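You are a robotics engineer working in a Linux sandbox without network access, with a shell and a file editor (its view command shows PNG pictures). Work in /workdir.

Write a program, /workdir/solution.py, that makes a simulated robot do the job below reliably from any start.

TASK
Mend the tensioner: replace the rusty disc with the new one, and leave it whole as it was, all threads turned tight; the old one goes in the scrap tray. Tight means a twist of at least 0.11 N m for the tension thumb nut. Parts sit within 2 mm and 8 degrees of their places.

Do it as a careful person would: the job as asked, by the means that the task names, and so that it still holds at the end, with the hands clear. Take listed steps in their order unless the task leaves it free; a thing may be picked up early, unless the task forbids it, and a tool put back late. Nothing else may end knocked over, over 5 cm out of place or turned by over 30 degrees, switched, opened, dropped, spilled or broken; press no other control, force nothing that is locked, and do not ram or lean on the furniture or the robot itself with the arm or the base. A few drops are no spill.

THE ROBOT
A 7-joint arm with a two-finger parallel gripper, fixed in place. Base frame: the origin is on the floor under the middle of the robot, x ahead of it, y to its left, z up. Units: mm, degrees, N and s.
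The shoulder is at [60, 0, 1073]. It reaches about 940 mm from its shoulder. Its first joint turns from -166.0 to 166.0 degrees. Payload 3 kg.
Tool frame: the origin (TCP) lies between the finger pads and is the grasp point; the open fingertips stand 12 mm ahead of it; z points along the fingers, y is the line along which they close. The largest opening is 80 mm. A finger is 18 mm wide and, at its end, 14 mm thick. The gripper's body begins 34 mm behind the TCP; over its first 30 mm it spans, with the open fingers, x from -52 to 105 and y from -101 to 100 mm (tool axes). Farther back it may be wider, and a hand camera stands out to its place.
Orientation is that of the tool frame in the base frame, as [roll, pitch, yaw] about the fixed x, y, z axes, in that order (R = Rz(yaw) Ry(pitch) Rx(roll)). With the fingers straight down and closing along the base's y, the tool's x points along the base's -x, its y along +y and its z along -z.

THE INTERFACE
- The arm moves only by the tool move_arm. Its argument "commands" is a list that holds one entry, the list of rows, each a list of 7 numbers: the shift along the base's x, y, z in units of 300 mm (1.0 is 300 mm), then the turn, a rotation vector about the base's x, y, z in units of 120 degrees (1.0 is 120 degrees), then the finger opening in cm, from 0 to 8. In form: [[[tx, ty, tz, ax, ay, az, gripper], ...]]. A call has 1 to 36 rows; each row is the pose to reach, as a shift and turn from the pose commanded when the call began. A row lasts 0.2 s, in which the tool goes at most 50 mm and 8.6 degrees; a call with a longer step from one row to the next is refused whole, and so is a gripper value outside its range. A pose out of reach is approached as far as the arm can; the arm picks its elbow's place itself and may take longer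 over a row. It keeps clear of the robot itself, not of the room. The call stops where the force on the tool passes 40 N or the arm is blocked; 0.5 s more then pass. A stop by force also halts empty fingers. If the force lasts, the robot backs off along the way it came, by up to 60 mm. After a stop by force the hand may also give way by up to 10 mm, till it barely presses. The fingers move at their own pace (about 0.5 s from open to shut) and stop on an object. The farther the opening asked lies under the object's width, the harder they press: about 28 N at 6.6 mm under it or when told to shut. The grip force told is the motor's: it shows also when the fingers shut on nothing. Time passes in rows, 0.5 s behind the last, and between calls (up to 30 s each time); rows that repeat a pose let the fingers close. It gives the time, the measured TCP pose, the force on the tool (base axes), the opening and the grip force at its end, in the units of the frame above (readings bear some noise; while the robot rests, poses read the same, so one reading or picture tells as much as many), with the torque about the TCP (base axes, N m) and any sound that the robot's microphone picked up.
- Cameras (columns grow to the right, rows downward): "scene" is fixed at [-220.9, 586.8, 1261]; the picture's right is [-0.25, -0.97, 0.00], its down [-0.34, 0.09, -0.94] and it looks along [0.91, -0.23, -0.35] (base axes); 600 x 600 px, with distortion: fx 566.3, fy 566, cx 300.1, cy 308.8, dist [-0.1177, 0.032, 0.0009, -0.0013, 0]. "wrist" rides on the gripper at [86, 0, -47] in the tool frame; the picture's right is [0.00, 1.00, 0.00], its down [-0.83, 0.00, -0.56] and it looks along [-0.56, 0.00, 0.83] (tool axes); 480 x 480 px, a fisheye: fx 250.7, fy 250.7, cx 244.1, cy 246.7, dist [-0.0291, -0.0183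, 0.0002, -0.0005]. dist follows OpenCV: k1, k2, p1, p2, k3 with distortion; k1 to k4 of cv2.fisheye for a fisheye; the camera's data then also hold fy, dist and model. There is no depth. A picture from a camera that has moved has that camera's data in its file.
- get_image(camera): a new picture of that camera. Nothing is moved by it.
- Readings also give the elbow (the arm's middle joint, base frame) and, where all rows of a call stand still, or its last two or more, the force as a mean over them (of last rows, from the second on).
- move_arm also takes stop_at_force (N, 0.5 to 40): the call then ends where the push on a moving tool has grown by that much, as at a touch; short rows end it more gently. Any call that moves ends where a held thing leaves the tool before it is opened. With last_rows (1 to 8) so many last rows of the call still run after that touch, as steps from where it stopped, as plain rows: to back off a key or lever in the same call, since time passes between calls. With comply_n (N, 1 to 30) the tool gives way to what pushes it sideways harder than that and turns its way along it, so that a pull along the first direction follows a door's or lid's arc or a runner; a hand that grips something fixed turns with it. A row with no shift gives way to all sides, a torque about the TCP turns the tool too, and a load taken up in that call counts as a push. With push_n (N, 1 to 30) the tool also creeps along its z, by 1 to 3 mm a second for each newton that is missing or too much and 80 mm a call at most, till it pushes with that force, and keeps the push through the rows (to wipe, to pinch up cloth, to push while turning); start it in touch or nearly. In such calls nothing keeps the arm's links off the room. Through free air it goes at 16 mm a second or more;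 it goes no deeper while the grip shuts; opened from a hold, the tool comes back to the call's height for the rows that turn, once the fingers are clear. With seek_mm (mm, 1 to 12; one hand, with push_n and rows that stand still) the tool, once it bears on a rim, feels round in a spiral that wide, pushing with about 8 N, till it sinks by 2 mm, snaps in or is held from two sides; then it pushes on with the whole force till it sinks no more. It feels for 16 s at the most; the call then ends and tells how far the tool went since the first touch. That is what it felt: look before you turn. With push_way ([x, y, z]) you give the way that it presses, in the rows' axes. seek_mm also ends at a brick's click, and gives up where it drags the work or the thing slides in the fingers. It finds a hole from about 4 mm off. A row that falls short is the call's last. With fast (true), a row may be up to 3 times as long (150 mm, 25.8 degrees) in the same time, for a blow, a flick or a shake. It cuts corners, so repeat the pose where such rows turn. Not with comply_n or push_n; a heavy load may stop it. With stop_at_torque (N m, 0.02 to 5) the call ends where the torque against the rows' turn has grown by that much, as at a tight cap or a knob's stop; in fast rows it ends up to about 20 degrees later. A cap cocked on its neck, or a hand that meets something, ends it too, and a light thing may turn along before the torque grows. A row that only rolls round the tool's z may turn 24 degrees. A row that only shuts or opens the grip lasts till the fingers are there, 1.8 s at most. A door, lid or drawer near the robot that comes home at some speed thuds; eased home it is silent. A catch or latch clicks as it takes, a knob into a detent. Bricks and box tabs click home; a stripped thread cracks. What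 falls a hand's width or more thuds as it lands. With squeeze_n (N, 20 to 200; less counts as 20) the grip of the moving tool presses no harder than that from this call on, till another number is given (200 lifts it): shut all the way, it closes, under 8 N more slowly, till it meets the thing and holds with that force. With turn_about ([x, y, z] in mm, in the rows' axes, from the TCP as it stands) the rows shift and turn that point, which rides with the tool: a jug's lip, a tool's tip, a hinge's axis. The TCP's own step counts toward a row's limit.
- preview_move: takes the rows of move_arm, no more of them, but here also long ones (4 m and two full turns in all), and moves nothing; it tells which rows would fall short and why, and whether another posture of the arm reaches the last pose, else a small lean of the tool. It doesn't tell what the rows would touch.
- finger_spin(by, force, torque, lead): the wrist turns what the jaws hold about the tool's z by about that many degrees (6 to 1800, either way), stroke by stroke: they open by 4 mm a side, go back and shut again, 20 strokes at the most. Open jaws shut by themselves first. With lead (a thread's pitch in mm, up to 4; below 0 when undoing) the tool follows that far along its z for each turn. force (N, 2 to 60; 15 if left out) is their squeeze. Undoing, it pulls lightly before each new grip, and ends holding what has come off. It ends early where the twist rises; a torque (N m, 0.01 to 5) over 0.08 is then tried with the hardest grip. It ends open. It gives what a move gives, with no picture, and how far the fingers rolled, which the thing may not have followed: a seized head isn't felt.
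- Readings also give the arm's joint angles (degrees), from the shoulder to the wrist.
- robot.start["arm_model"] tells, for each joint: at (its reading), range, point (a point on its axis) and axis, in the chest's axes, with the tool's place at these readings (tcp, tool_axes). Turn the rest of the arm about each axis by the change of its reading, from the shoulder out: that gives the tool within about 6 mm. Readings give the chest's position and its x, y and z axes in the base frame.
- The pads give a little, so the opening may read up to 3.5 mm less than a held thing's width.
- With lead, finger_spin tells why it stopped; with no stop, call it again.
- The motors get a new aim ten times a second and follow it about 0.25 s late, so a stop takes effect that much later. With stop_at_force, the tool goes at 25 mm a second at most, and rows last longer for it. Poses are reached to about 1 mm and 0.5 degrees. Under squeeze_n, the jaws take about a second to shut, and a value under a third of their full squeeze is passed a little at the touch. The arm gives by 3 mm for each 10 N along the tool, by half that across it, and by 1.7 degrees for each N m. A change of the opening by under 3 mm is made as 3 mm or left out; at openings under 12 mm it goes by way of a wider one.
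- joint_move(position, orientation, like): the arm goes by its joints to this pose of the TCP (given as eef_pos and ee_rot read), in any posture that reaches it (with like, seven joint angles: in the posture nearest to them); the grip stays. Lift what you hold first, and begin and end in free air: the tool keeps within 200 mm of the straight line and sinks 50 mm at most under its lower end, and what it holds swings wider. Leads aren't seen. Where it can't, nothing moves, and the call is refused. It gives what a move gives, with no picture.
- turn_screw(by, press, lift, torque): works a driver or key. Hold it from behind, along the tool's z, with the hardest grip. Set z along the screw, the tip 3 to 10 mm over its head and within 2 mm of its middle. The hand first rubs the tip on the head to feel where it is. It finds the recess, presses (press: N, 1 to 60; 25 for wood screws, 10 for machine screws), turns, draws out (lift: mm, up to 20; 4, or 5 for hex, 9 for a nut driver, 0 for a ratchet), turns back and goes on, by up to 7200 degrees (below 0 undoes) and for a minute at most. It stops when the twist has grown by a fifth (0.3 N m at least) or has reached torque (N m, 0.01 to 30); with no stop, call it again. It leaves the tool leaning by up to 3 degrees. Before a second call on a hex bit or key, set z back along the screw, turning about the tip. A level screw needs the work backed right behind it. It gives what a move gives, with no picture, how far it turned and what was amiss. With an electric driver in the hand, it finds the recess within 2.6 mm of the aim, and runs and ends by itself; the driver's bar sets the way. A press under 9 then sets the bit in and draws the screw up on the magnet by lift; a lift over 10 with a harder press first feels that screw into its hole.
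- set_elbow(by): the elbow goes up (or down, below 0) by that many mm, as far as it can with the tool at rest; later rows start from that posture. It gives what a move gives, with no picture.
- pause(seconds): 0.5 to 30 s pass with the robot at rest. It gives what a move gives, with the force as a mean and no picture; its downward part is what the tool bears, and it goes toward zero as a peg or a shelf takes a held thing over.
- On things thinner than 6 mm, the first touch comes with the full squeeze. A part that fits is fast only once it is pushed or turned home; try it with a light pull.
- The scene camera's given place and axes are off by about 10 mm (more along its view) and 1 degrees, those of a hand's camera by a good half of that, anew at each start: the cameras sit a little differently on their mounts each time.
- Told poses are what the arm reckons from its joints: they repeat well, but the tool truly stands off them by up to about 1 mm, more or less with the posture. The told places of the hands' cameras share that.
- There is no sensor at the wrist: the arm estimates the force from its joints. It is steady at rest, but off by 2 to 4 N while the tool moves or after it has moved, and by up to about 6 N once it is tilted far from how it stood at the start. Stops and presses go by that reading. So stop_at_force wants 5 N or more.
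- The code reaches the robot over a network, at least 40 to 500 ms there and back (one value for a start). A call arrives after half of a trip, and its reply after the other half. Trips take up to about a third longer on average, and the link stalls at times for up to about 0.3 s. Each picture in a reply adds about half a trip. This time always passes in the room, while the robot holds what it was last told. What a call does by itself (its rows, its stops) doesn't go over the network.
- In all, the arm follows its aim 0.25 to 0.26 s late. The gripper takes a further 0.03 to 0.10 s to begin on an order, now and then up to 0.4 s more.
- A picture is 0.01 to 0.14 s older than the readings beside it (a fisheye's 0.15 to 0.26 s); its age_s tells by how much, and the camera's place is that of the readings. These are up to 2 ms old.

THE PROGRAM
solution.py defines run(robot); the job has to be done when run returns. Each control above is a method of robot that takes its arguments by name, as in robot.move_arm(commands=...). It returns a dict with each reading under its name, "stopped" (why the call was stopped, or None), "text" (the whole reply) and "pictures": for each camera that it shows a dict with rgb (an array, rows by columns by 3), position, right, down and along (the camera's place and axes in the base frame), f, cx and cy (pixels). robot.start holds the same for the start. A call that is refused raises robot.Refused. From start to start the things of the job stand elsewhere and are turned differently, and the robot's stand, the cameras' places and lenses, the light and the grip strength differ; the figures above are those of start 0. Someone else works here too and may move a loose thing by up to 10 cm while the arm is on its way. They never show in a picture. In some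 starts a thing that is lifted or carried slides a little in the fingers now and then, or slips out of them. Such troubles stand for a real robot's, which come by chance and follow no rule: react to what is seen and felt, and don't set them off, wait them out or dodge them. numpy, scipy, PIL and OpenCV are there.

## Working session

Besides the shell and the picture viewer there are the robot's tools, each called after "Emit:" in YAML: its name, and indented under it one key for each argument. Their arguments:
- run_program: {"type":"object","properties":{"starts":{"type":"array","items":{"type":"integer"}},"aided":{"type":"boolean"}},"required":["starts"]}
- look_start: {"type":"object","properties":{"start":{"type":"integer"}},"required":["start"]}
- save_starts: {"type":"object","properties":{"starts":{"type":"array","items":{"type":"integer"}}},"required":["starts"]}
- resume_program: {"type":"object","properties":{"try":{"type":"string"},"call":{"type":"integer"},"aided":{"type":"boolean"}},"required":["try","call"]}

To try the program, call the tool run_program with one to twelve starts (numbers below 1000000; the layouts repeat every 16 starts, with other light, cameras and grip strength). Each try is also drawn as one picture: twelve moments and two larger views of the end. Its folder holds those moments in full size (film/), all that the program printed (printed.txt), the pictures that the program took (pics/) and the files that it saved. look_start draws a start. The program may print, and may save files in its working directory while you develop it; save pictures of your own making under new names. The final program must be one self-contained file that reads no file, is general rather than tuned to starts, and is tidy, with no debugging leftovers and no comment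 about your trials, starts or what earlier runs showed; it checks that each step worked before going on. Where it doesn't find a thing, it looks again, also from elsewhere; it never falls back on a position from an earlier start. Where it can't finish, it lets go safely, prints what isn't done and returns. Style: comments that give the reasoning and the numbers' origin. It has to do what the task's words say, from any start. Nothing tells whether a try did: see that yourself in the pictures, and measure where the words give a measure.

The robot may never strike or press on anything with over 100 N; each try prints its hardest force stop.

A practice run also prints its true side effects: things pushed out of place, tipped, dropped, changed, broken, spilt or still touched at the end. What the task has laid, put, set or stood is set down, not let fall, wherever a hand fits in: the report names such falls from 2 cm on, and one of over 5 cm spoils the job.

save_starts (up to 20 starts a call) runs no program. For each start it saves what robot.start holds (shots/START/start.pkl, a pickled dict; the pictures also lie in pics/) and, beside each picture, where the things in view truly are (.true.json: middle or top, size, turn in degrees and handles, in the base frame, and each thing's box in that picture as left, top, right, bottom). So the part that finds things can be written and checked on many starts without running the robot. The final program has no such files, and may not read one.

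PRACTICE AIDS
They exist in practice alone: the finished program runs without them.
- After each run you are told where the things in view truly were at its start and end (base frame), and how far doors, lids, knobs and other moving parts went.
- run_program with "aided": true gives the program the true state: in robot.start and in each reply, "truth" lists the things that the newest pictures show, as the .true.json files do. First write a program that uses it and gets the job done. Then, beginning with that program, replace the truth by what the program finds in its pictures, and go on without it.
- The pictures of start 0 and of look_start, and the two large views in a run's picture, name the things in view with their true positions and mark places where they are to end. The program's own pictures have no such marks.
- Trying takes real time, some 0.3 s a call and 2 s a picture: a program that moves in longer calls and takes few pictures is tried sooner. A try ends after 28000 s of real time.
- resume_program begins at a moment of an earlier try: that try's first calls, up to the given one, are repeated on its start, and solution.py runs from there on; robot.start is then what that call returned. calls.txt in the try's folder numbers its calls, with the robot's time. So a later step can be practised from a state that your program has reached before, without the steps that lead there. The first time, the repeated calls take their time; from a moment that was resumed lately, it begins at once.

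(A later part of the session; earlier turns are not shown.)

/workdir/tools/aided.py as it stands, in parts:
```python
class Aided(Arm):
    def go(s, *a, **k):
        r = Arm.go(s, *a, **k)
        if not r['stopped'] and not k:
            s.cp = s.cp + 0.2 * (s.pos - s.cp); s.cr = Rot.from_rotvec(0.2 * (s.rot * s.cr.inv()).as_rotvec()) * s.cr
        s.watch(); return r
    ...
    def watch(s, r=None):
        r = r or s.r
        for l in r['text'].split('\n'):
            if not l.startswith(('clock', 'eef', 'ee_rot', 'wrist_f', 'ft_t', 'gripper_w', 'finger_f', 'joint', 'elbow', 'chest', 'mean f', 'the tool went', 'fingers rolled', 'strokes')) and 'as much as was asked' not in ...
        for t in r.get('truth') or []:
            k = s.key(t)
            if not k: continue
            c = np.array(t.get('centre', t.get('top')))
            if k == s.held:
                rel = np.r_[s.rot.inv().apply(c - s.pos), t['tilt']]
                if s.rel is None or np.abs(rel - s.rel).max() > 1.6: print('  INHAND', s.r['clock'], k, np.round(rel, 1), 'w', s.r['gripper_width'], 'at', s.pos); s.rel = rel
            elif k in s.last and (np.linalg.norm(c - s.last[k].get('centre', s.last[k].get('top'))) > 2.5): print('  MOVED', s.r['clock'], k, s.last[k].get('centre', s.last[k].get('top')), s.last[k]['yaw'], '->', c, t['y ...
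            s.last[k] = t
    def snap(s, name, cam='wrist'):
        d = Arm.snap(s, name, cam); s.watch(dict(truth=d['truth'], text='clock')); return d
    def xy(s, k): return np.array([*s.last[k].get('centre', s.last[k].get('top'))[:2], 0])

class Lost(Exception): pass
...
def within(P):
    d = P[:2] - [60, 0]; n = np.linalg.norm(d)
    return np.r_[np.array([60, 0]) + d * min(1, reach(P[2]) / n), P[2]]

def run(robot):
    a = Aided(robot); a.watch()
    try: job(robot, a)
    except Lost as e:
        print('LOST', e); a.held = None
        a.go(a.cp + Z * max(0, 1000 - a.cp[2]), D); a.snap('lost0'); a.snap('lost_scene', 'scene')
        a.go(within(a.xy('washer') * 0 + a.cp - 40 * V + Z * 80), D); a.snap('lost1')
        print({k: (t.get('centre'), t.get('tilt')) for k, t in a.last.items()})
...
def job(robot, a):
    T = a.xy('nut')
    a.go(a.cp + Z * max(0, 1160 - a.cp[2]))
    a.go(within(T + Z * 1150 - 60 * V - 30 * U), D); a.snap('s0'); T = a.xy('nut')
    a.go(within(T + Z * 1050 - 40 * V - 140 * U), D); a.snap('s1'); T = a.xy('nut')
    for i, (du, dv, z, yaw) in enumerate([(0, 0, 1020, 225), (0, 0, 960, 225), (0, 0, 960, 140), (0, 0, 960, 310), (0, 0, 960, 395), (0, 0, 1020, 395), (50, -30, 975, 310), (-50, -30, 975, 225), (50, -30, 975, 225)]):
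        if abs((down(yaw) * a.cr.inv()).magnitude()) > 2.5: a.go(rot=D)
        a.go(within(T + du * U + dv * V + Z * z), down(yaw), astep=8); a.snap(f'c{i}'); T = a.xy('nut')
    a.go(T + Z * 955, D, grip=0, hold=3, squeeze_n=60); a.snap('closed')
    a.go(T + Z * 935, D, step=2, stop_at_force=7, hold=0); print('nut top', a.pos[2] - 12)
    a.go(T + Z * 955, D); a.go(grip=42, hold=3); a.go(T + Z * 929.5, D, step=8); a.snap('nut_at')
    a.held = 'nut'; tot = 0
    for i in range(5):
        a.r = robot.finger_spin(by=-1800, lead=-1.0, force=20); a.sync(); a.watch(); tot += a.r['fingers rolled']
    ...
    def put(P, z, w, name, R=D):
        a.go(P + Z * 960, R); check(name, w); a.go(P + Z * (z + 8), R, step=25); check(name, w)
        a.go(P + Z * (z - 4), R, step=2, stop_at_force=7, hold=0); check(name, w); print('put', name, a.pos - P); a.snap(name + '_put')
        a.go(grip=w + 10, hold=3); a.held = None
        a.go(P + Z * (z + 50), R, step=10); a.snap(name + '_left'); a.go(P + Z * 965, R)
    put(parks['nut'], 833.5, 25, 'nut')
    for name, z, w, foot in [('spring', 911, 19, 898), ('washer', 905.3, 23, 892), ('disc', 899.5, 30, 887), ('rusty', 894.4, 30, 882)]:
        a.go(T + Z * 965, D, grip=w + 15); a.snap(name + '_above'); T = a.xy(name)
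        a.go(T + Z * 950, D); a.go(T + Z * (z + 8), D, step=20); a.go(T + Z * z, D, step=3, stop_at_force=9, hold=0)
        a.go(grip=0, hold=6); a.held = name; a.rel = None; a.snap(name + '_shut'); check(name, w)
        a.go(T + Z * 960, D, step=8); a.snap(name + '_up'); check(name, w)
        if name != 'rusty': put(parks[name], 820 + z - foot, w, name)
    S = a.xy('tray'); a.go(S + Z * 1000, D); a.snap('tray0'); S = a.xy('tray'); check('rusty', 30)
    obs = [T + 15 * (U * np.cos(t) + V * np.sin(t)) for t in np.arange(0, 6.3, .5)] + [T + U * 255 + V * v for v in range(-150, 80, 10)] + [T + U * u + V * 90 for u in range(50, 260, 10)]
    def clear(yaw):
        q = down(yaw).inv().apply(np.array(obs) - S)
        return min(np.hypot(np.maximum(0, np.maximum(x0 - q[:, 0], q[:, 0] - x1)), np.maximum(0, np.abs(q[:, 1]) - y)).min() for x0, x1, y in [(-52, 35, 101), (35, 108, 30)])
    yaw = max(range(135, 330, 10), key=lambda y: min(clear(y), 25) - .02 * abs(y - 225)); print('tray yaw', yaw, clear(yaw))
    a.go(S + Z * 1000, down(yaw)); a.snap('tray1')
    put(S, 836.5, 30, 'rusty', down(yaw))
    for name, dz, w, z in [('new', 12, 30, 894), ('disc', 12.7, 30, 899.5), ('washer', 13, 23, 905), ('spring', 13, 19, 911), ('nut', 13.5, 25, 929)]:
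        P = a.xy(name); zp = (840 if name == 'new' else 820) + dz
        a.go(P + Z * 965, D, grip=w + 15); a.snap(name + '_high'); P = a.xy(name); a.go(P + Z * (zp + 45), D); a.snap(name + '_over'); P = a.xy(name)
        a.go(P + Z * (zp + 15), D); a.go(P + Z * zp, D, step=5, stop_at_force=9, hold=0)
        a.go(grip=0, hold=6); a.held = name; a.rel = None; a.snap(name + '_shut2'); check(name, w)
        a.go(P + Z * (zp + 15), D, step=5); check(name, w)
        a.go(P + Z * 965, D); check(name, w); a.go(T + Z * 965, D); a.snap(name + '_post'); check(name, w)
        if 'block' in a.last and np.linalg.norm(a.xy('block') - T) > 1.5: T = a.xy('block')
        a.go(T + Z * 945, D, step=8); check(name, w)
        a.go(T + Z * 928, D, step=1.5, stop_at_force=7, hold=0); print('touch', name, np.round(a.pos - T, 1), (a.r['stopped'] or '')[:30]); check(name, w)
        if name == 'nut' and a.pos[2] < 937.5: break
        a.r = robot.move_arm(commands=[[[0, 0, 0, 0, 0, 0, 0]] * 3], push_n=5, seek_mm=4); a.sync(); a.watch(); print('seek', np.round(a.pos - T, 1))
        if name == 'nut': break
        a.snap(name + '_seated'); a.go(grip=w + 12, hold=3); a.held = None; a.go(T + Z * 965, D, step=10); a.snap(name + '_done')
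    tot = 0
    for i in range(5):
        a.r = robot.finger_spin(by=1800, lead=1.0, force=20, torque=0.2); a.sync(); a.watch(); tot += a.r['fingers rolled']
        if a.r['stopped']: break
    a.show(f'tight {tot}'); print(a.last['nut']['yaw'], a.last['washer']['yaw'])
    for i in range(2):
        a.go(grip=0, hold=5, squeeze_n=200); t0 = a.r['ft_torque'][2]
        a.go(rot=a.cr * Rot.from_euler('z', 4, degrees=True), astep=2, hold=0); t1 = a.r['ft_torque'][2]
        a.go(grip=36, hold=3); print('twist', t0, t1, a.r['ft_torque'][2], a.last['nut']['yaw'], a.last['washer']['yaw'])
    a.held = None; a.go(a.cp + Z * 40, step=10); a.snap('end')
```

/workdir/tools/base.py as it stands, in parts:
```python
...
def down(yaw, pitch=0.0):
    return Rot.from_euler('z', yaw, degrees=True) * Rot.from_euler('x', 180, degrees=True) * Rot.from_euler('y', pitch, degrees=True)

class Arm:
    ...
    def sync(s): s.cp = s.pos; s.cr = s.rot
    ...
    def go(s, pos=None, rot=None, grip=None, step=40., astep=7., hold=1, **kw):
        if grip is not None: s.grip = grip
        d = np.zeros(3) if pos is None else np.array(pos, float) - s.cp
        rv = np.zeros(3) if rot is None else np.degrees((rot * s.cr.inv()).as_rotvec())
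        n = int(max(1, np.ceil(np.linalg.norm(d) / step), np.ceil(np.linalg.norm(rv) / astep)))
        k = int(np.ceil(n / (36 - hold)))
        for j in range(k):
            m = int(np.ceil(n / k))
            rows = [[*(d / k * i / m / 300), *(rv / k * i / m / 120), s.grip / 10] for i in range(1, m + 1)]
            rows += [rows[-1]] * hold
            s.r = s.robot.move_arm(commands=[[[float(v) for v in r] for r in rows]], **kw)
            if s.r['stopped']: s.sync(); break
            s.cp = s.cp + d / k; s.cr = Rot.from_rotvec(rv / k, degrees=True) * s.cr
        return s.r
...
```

View /workdir/view/s1.png

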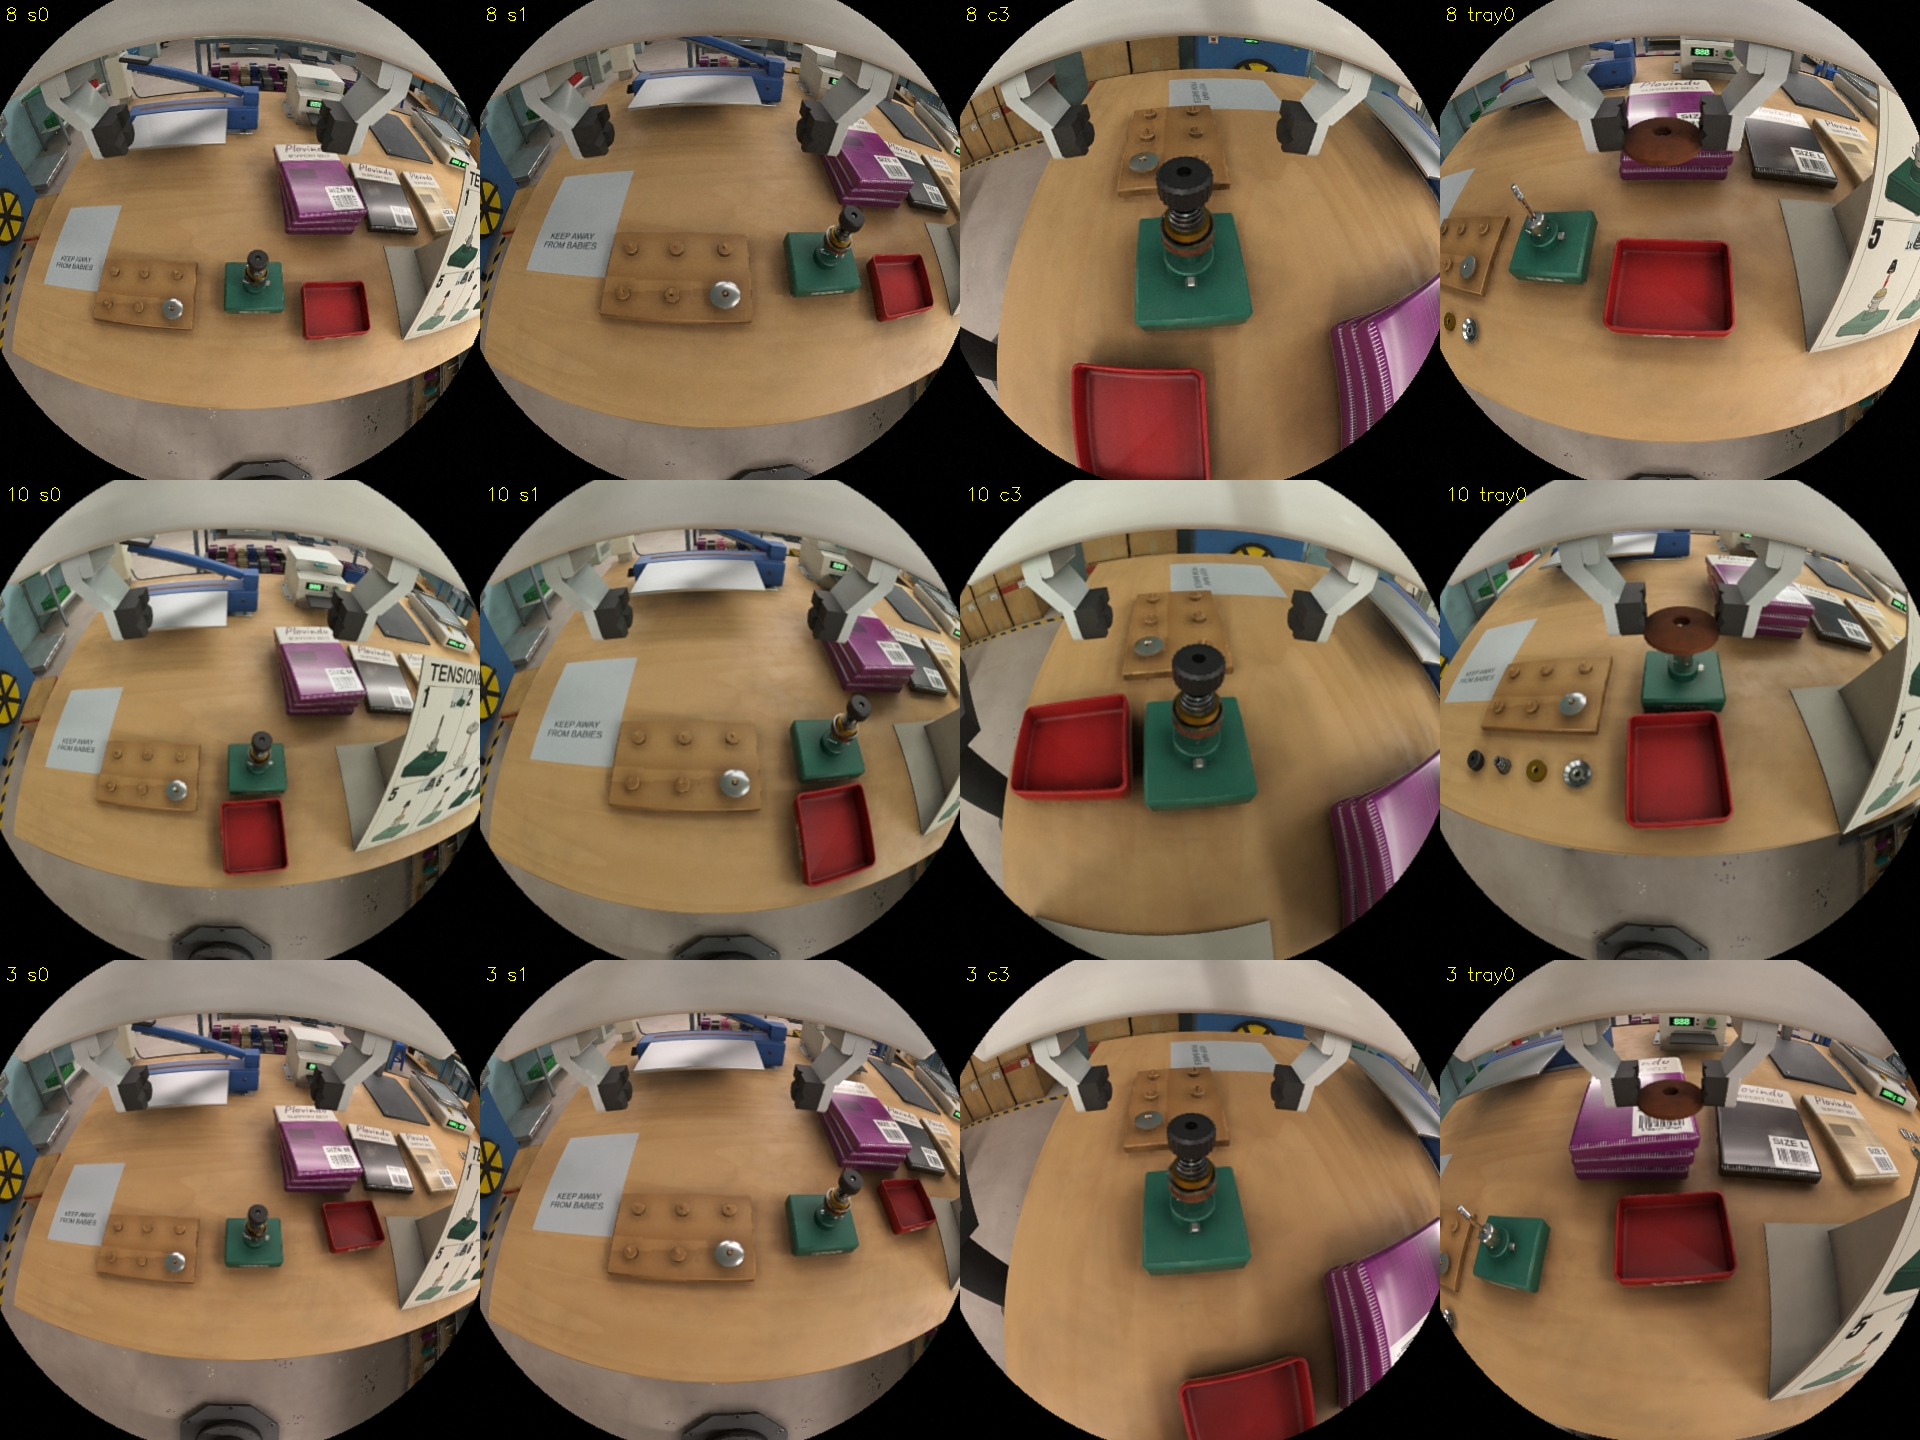

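```bash
cd /workdir; for s in 8 10 3; do stat -c '%y %n' runs/013_start$s/{s0.pkl,end.pkl,film.png}; done; python3 - <<'EOF'
s=open('tools/base.py').read()
s=s.replace("s.grip / 10]","min(8, s.grip / 10)]")
open('tools/base.py','w').write(s)
s=open('tools/aided.py').read()
s=s.replace("(50, -30, 975, 310), (-50, -30, 975, 225), (50, -30, 975, 225)]","(-40, -30, 975, 310), (-60, -10, 975, 225), (0, -60, 975, 225)]")
s=s.replace("print('put', name, a.pos - P)","print('put', name, np.round(a.pos - P, 1).tolist())").replace("np.round(a.pos - T, 1)","np.round(a.pos - T, 1).tolist()").replace("np.round(rel, 1)","np.round(rel, 1).tolist()")
# quiet: results go to a file
s=s.replace("def run(robot):\n    a = Aided(robot); a.watch()","def run(robot):\n    import sys; sys.stdout = open('log.txt', 'w', buffering=1)\n    a = Aided(robot); a.watch()")
s=s.replace("    yaw = max(range(135, 330, 10), key=lambda y: min(clear(y), 25) - .02 * abs(y - 225)); print('tray yaw', yaw, clear(yaw))",
"    S0 = S; best = []\n    for du in (0, -8, -16):\n        for dv in (0, -6):\n            S = S0 + du * U + dv * V; best += [(min(clear(y), 25) - .02 * abs(y - 225) + .1 * (du + dv), y, du, dv) for y in range(135, 330, 10)]\n    _, yaw, du, dv = max(best); S = S0 + du * U + dv * V; print('tray yaw', yaw, du, dv, clear(yaw))")
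s=s.replace("S = a.xy('tray'); a.go(S + Z * 1000, D); a.snap('tray0')","S = a.xy('tray'); a.go(within(T + (S - T) * .3 - 30 * V + Z * 1060), D); a.snap('tray0')")
s=s.replace("[T + U * 255 + V * v for v in range(-150, 80, 10)]","[T + U * (((a.xy('leaflet') - T) @ U - 215) if 'leaflet' in a.last else 255) + V * v for v in range(-150, 80, 10)]")
s=s.replace("a.go(S + Z * 1000, down(yaw)); a.snap('tray1')","a.go(rot=down(yaw)); a.go(S + Z * 1000, down(yaw)); a.snap('tray1')")
s=s.replace("        a.r = robot.finger_spin(by=1800, lead=1.0, force=20, torque=0.2); a.sync(); a.watch(); tot += a.r['fingers rolled']\n        if a.r['stopped']: break",
"        a.r = robot.finger_spin(by=1800, lead=1.0, force=20, torque=0.2); a.sync(); a.watch(); tot += a.r['fingers rolled']; print('spin', tot, a.r['eef_pos'], a.r['ee_rot'], a.last['nut'])\n        if a.r['stopped']: break\n        a.grip = 38; a.go(a.xy('nut') + Z * (935 - tot / 360), down(a.r['ee_rot'][2]), step=3)")
open('tools/aided.py','w').write(s)
EOF
cat tools/base.py tools/aided.py > solution.py
```

```text
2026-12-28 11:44:33.157972542 +0000 runs/013_start8/s0.pkl
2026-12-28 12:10:58.144547689 +0000 runs/013_start8/end.pkl
1970-01-01 00:00:00.000000000 +0000 runs/013_start8/film.png
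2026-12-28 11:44:32.922481967 +0000 runs/013_start10/s0.pkl
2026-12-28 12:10:07.551329770 +0000 runs/013_start10/end.pkl
1970-01-01 00:00:00.000000000 +0000 runs/013_start10/film.png
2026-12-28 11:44:33.606481995 +0000 runs/013_start3/s0.pkl
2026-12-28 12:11:00.734193813 +0000 runs/013_start3/end.pkl
1970-01-01 00:00:00.000000000 +0000 runs/013_start3/film.png
```

Emit:
run_program:
  starts: [1,2,4,5,6,7,9,11,12,13,14,15]
  aided: true

```text
start 1: the program ran to its end; ended at 610 s after 222 calls; force stops 0; side effects: none; picture: runs/014_start1/film.png
truly, at the start (base frame, mm): disc middle [532.0, 564.0, 842.0], turned -45.0 degrees; disc middle [647.0, 506.0, 889.0], turned -45.0 degrees; release washer middle [647.0, 506.0, 895.0], turned -45.0 degrees; beehive spring middle [647.0, 506.0, 907.0], turned -45.0 degrees; tension thumb nut middle [647.0, 506.0, 923.0], turned -45.0 degrees; rusty disc middle [647.0, 506.0, 884.0], turned -45.0 degrees; scrap tray top [716.0, 359.0, 824.0], turned -50.0 degrees
truly, at the end (base frame, mm): disc middle [647.0, 505.0, 884.0], turned -45.0 degrees; disc middle [647.0, 505.0, 889.0], turned -57.0 degrees; release washer middle [647.0, 505.0, 895.0], turned -45.0 degrees; beehive spring middle [647.0, 505.0, 907.0], turned -45.0 degrees; tension thumb nut middle [647.0, 505.0, 923.0], turned 107.0 degrees; rusty disc middle [715.0, 359.0, 826.0], turned -125.0 degrees; scrap tray top [716.0, 359.0, 824.0], turned -50.0 degrees; tensioner block middle [647.0, 505.0, 874.0], turned -45.0 degrees; scrap tray middle [716.0, 359.0, 832.0], turned -50.0 degrees; pegboard middle [513.0, 626.0, 833.0], turned -45.0 degrees; belt pack middle [884.0, 559.0, 875.0], turned -39.0 degrees; belt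 pack middle [884.0, 559.0, 853.0], turned -42.0 degrees; belt pack middle [884.0, 559.0, 831.0], turned -45.0 degrees; polythene tube middle [460.0, 813.0, 820.0], its own corners [[336.0, 795.0, 820.0], [442.0, 689.0, 820.0], [583.0, 831.0, 820.0], [477.0, 937.0, 820.0]], 100% lying open; belt pack middle [1011.0, 431.0, 831.0], turned -49.0 degrees

start 2: the program ran to its end; ended at 607 s after 223 calls; force stops 0; side effects: none; picture: runs/014_start2/film.png
truly, at the start (base frame, mm): disc middle [320.0, 564.0, 842.0], turned -45.0 degrees; disc middle [435.0, 506.0, 889.0], turned -45.0 degrees; release washer middle [435.0, 506.0, 895.0], turned -45.0 degrees; beehive spring middle [435.0, 506.0, 907.0], turned -45.0 degrees; tension thumb nut middle [435.0, 506.0, 923.0], turned -45.0 degrees; rusty disc middle [435.0, 506.0, 884.0], turned -45.0 degrees; scrap tray top [510.0, 372.0, 824.0], turned -54.0 degrees; scrap tray middle [510.0, 372.0, 832.0], turned -54.0 degrees; tensioner leaflet middle [772.0, 137.0, 953.0], turned -44.0 degrees
truly, at the end (base frame, mm):

start 4: the program ran to its end; ended at 621 s after 223 calls; force stops 0; side effects: none; picture: runs/014_start4/film.png
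truly, at the start (base frame, mm): disc middle [462.0, 564.0, 842.0], turned -45.0 degrees; disc middle [576.0, 506.0, 889.0], turned -45.0 degrees; release washer middle [576.0, 506.0, 895.0], turned -45.0 degrees; beehive spring middle [576.0, 506.0, 907.0], turned -45.0 degrees; tension thumb nut middle [576.0, 506.0, 923.0], turned -45.0 degrees; rusty disc middle [576.0, 506.0, 884.0], turned -45.0 degrees; scrap tray top [685.0, 406.0, 824.0], turned -71.0 degrees; tensioner block middle [576.0, 506.0, 874.0], turned -45.0 degrees; pegboard middle [442.0, 626.0, 833.0], turned -45.0 degrees
truly, at the end (base frame, mm): disc middle [576.0, 506.0, 884.0], turned -45.0 degrees; disc middle [576.0, 505.0, 889.0], turned -45.0 degrees; release washer middle [576.0, 505.0, 895.0], turned -45.0 degrees; beehive spring middle [576.0, 505.0, 907.0], turned -45.0 degrees; tension thumb nut middle [576.0, 505.0, 923.0], turned 110.0 degrees; rusty disc middle [674.0, 418.0, 826.0], turned -45.0 degrees; scrap tray top [685.0, 406.0, 824.0], turned -71.0 degrees; tensioner block middle [576.0, 505.0, 874.0], turned -45.0 degrees; scrap tray middle [685.0, 406.0, 832.0], turned -71.0 degrees; pegboard middle [442.0, 626.0, 833.0], turned -45.0 degrees; belt pack middle [813.0, 559.0, 875.0], turned -39.0 degrees; belt pack middle [813.0, 559.0, 853.0], turned -42.0 degrees; belt pack middle [813.0, 559.0, 831.0], turned -45.0 degrees; polythene tube middle [389.0, 813.0, 820.0], its own corners [[265.0, 795.0, 820.0], [371.0, 689.0, 820.0], [513.0, 831.0, 820.0], [407.0, 937.0, 820.0]], 100% lying open; belt pack middle [940.0, 431.0, 831.0], turned -49.0 degrees

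start 5: the program ran to its end; ended at 657 s after 222 calls; force stops 0; side effects: none; picture: runs/014_start5/film.png
truly, at the start (base frame, mm): disc middle [426.0, 599.0, 842.0], turned -45.0 degrees; disc middle [541.0, 541.0, 889.0], turned -45.0 degrees; release washer middle [541.0, 541.0, 895.0], turned -45.0 degrees; beehive spring middle [541.0, 541.0, 907.0], turned -45.0 degrees; tension thumb nut middle [541.0, 541.0, 923.0], turned -45.0 degrees; rusty disc middle [541.0, 541.0, 884.0], turned -45.0 degrees; scrap tray top [605.0, 372.0, 824.0], turned -66.0 degrees; scrap tray middle [605.0, 372.0, 832.0], turned -66.0 degrees; tensioner block middle [541.0, 541.0, 874.0], turned -45.0 degrees; tensioner leaflet middle [840.0, 174.0, 953.0], turned -48.0 degrees
truly, at the end (base frame, mm): disc middle [541.0, 541.0, 884.0], turned -45.0 degrees; disc middle [541.0, 541.0, 889.0], turned -45.0 degrees; release washer middle [541.0, 541.0, 895.0], turned -46.0 degrees; beehive spring middle [541.0, 542.0, 907.0], turned -45.0 degrees; tension thumb nut middle [541.0, 541.0, 923.0], turned 107.0 degrees; rusty disc middle [606.0, 372.0, 826.0], turned -135.0 degrees; scrap tray top [606.0, 372.0, 824.0], turned -66.0 degrees; tensioner block middle [541.0, 541.0, 874.0], turned -45.0 degrees; pegboard middle [407.0, 661.0, 833.0], turned -45.0 degrees; scrap tray middle [606.0, 372.0, 832.0], turned -66.0 degrees; belt pack middle [778.0, 594.0, 875.0], turned -39.0 degrees; belt pack middle [778.0, 594.0, 853.0], turned -42.0 degrees; belt pack middle [778.0, 594.0, 831.0], turned -45.0 degrees; polythene tube middle [354.0, 849.0, 820.0], its own corners [[230.0, 831.0, 820.0], [336.0, 725.0, 820.0], [477.0, 866.0, 820.0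], [371.0, 972.0, 820.0]], 100% lying open; belt pack middle [905.0, 467.0, 831.0], turned -49.0 degrees

start 6: the program ran to its end; ended at 586 s after 222 calls; force stops 0; side effects: none; picture: runs/014_start6/film.png
truly, at the start (base frame, mm): disc middle [320.0, 634.0, 842.0], turned -45.0 degrees; disc middle [435.0, 576.0, 889.0], turned -45.0 degrees; release washer middle [435.0, 576.0, 895.0], turned -45.0 degrees; beehive spring middle [435.0, 576.0, 907.0], turned -45.0 degrees; tension thumb nut middle [435.0, 576.0, 923.0], turned -45.0 degrees; rusty disc middle [435.0, 576.0, 884.0], turned -45.0 degrees; scrap tray top [579.0, 464.0, 824.0], turned -24.0 degrees; tensioner block middle [435.0, 576.0, 874.0], turned -45.0 degrees; scrap tray middle [579.0, 464.0, 832.0], turned -24.0 degrees; pegboard middle [301.0, 697.0, 833.0], turned -45.0 degrees
truly, at the end (base frame, mm):

start 7: the program ran to its end; ended at 357 s after 111 calls; force stops 0; side effects: tension block was pushed out of place; tension block is still touched; picture: runs/014_start7/film.png
truly, at the start (base frame, mm): disc middle [391.0, 634.0, 842.0], turned -45.0 degrees; disc middle [506.0, 576.0, 889.0], turned -45.0 degrees; release washer middle [506.0, 576.0, 895.0], turned -45.0 degrees; beehive spring middle [506.0, 576.0, 907.0], turned -45.0 degrees; tension thumb nut middle [506.0, 576.0, 923.0], turned -45.0 degrees; rusty disc middle [506.0, 576.0, 884.0], turned -45.0 degrees; scrap tray top [584.0, 469.0, 824.0], turned -71.0 degrees; scrap tray middle [584.0, 469.0, 832.0], turned -71.0 degrees; tensioner block middle [506.0, 576.0, 874.0], turned -45.0 degrees; pegboard middle [371.0, 696.0, 833.0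], turned -45.0 degrees
truly, at the end (base frame, mm): disc middle [391.0, 634.0, 842.0], turned -45.0 degrees; disc middle [349.0, 571.0, 822.0], turned -45.0 degrees; release washer middle [314.0, 606.0, 823.0], turned -45.0 degrees; beehive spring middle [278.0, 641.0, 829.0], turned -45.0 degrees; tension thumb nut middle [242.0, 676.0, 827.0], turned 135.0 degrees; rusty disc middle [478.0, 548.0, 1029.0], turned -19.0 degrees; scrap tray top [584.0, 469.0, 824.0], turned -71.0 degrees; tensioner block middle [478.0, 548.0, 1018.0], turned -43.0 degrees; scrap tray middle [584.0, 469.0, 832.0], turned -71.0 degrees; pegboard middle [371.0, 696.0, 833.0], turned -45.0 degrees; belt pack middle [742.0, 629.0, 875.0], turned -39.0 degrees; belt pack middle [742.0, 629.0, 853.0], turned -42.0 degrees; belt pack middle [742.0, 629.0, 831.0], turned -45.0 degrees

start 9: the program ran to its end; ended at 617 s after 222 calls; force stops 0; side effects: none; picture: runs/014_start9/film.png
truly, at the start (base frame, mm): disc middle [391.0, 493.0, 842.0], turned -45.0 degrees; disc middle [506.0, 435.0, 889.0], turned -45.0 degrees; release washer middle [506.0, 435.0, 895.0], turned -45.0 degrees; beehive spring middle [506.0, 435.0, 907.0], turned -45.0 degrees; tension thumb nut middle [506.0, 435.0, 923.0], turned -45.0 degrees; rusty disc middle [506.0, 435.0, 884.0], turned -45.0 degrees; scrap tray top [528.0, 256.0, 824.0], turned -33.0 degrees; scrap tray middle [528.0, 256.0, 832.0], turned -33.0 degrees; tensioner block middle [506.0, 435.0, 874.0], turned -45.0 degrees; pegboard middle [371.0, 555.0, 833.0], turned -45.0 degrees
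truly, at the end (base frame, mm): disc middle [506.0, 435.0, 884.0], turned -44.0 degrees; disc middle [506.0, 435.0, 889.0], turned -45.0 degrees; release washer middle [506.0, 435.0, 895.0], turned -45.0 degrees; beehive spring middle [505.0, 435.0, 907.0], turned -44.0 degrees; tension thumb nut middle [506.0, 435.0, 923.0], turned 106.0 degrees; rusty disc middle [529.0, 256.0, 826.0], turned -105.0 degrees; scrap tray top [528.0, 256.0, 824.0], turned -33.0 degrees; tensioner block middle [506.0, 435.0, 874.0], turned -44.0 degrees; pegboard middle [371.0, 555.0, 833.0], turned -45.0 degrees; scrap tray middle [528.0, 256.0, 832.0], turned -33.0 degrees; belt pack middle [742.0, 488.0, 875.0], turned -39.0 degrees; belt pack middle [742.0, 488.0, 853.0], turned -42.0 degrees; belt pack middle [742.0, 488.0, 831.0], turned -45.0 degrees; polythene tube middle [318.0, 742.0, 820.0], its own corners [[194.0, 725.0, 820.0], [301.0, 619.0, 820.0], [442.0, 760.0, 820.0], [336.0, 866.0, 820.0]], 100% lying open; belt pack middle [870.0, 361.0, 831.0], turned -49.0 degrees

start 11: the program ran to its end; ended at 627 s after 223 calls; force stops 0; side effects: none; picture: runs/014_start11/film.png
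truly, at the start (base frame, mm): disc middle [356.0, 670.0, 842.0], turned -45.0 degrees; disc middle [470.0, 612.0, 889.0], turned -45.0 degrees; release washer middle [470.0, 612.0, 895.0], turned -45.0 degrees; beehive spring middle [470.0, 612.0, 907.0], turned -45.0 degrees; tension thumb nut middle [470.0, 612.0, 923.0], turned -45.0 degrees; rusty disc middle [470.0, 612.0, 884.0], turned -45.0 degrees; scrap tray top [555.0, 500.0, 824.0], turned -25.0 degrees
truly, at the end (base frame, mm): disc middle [470.0, 612.0, 884.0], turned -45.0 degrees; disc middle [470.0, 611.0, 889.0], turned -45.0 degrees; release washer middle [470.0, 611.0, 895.0], turned -46.0 degrees; beehive spring middle [470.0, 611.0, 907.0], turned -46.0 degrees; tension thumb nut middle [470.0, 611.0, 923.0], turned 113.0 degrees; rusty disc middle [544.0, 502.0, 826.0], turned -15.0 degrees; scrap tray top [556.0, 500.0, 824.0], turned -25.0 degrees; tensioner block middle [470.0, 611.0, 874.0], turned -45.0 degrees; scrap tray middle [556.0, 500.0, 832.0], turned -25.0 degrees; pegboard middle [335.0, 732.0, 833.0], turned -45.0 degrees; belt pack middle [707.0, 665.0, 875.0], turned -39.0 degrees; belt pack middle [707.0, 665.0, 853.0], turned -42.0 degrees; belt pack middle [707.0, 665.0, 831.0], turned -45.0 degrees; polythene tube middle [283.0, 919.0, 820.0], its own corners [[159.0, 902.0, 820.0], [265.0, 795.0, 820.0], [407.0, 937.0, 820.0], [301.0, 1043.0, 820.0]], 100% lying open; belt pack middle [834.0, 537.0, 831.0], turned -49.0 degrees

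start 12: the program ran to its end; ended at 624 s after 222 calls; force stops 0; side effects: none; picture: runs/014_start12/film.png
truly, at the start (base frame, mm): disc middle [462.0, 634.0, 842.0], turned -45.0 degrees; disc middle [576.0, 576.0, 889.0], turned -45.0 degrees; release washer middle [576.0, 576.0, 895.0], turned -45.0 degrees; beehive spring middle [576.0, 576.0, 907.0], turned -45.0 degrees; tension thumb nut middle [576.0, 576.0, 923.0], turned -45.0 degrees; rusty disc middle [576.0, 576.0, 884.0], turned -45.0 degrees; scrap tray top [637.0, 429.0, 824.0], turned -35.0 degrees
truly, at the end (base frame, mm): disc middle [576.0, 576.0, 884.0], turned -45.0 degrees; disc middle [576.0, 577.0, 889.0], turned -45.0 degrees; release washer middle [576.0, 576.0, 895.0], turned -45.0 degrees; beehive spring middle [576.0, 576.0, 907.0], turned -46.0 degrees; tension thumb nut middle [576.0, 577.0, 923.0], turned 109.0 degrees; rusty disc middle [637.0, 428.0, 826.0], turned -125.0 degrees; scrap tray top [638.0, 429.0, 824.0], turned -35.0 degrees; tensioner block middle [576.0, 577.0, 874.0], turned -45.0 degrees; scrap tray middle [638.0, 429.0, 832.0], turned -35.0 degrees; pegboard middle [442.0, 696.0, 833.0], turned -45.0 degrees; belt pack middle [813.0, 629.0, 875.0], turned -39.0 degrees; belt pack middle [813.0, 629.0, 853.0], turned -42.0 degrees; belt pack middle [813.0, 629.0, 831.0], turned -45.0 degrees; polythene tube middle [389.0, 884.0, 820.0], its own corners [[265.0, 866.0, 820.0], [371.0, 760.0, 820.0], [513.0, 902.0, 820.0], [407.0, 1008.0, 820.0]], 100% lying open; belt pack middle [940.0, 502.0, 831.0], turned -49.0 degrees

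start 13: the program ran to its end; ended at 678 s after 222 calls; force stops 0; side effects: none; picture: runs/014_start13/film.png
truly, at the start (base frame, mm): disc middle [391.0, 705.0, 842.0], turned -45.0 degrees; disc middle [506.0, 647.0, 889.0], turned -45.0 degrees; release washer middle [506.0, 647.0, 895.0], turned -45.0 degrees; beehive spring middle [506.0, 647.0, 907.0], turned -45.0 degrees; tension thumb nut middle [506.0, 647.0, 923.0], turned -45.0 degrees; rusty disc middle [506.0, 647.0, 884.0], turned -45.0 degrees; scrap tray top [599.0, 473.0, 824.0], turned -50.0 degrees
truly, at the end (base frame, mm): disc middle [504.0, 646.0, 884.0], turned -45.0 degrees; disc middle [505.0, 647.0, 889.0], turned -44.0 degrees; release washer middle [505.0, 647.0, 895.0], turned -44.0 degrees; beehive spring middle [505.0, 647.0, 907.0], turned -44.0 degrees; tension thumb nut middle [505.0, 646.0, 923.0], turned 105.0 degrees; rusty disc middle [594.0, 479.0, 826.0], turned -134.0 degrees; scrap tray top [599.0, 473.0, 824.0], turned -50.0 degrees; tensioner block middle [505.0, 646.0, 874.0], turned -43.0 degrees; pegboard middle [371.0, 767.0, 833.0], turned -45.0 degrees; scrap tray middle [599.0, 473.0, 832.0], turned -50.0 degrees; belt pack middle [742.0, 700.0, 875.0], turned -39.0 degrees; belt pack middle [742.0, 700.0, 853.0], turned -42.0 degrees; belt pack middle [742.0, 700.0, 831.0], turned -45.0 degrees; polythene tube middle [318.0, 955.0, 820.0], its own corners [[194.0, 937.0, 820.0], [301.0, 831.0, 820.0], [442.0, 972.0, 820.0], [336.0, 1078.0, 820.0]], 100% lying open; belt pack middle [870.0, 573.0, 831.0], turned -49.0 degrees

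start 14: the program ran to its end; ended at 556 s after 222 calls; force stops 0; side effects: none; picture: runs/014_start14/film.png
truly, at the start (base frame, mm): disc middle [497.0, 528.0, 842.0], turned -45.0 degrees; disc middle [612.0, 470.0, 889.0], turned -45.0 degrees; release washer middle [612.0, 470.0, 895.0], turned -45.0 degrees; beehive spring middle [612.0, 470.0, 907.0], turned -45.0 degrees; tension thumb nut middle [612.0, 470.0, 923.0], turned -45.0 degrees; rusty disc middle [612.0, 470.0, 884.0], turned -45.0 degrees; scrap tray top [740.0, 379.0, 824.0], turned -45.0 degrees; tensioner block middle [612.0, 470.0, 874.0], turned -45.0 degrees; pegboard middle [477.0, 590.0, 833.0], turned -45.0 degrees
truly, at the end (base frame, mm):

start 15: the program ran to its end; ended at 571 s after 222 calls; force stops 0; side effects: none; picture: runs/014_start15/film.png
truly, at the start (base frame, mm): disc middle [426.0, 599.0, 842.0], turned -45.0 degrees; disc middle [541.0, 541.0, 889.0], turned -45.0 degrees; release washer middle [541.0, 541.0, 895.0], turned -45.0 degrees; beehive spring middle [541.0, 541.0, 907.0], turned -45.0 degrees; tension thumb nut middle [541.0, 541.0, 923.0], turned -45.0 degrees; rusty disc middle [541.0, 541.0, 884.0], turned -45.0 degrees; scrap tray top [569.0, 376.0, 824.0], turned -29.0 degrees
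truly, at the end (base frame, mm):
```

```bash
cd /workdir; ls; ls runs | tail -30
```

```text
pics
runs
shots
solution.py
start0
tools
view
002_start0
003_start0
004_start0
005_start0
006_start0
007_start0
008_start0
009_start0
010_start0
011_start0
012_start0
013_start10
013_start3
013_start5
013_start8
014_start1
014_start11
014_start12
014_start13
014_start14
014_start15
014_start2
014_start4
014_start5
014_start6
014_start7
014_start9
```

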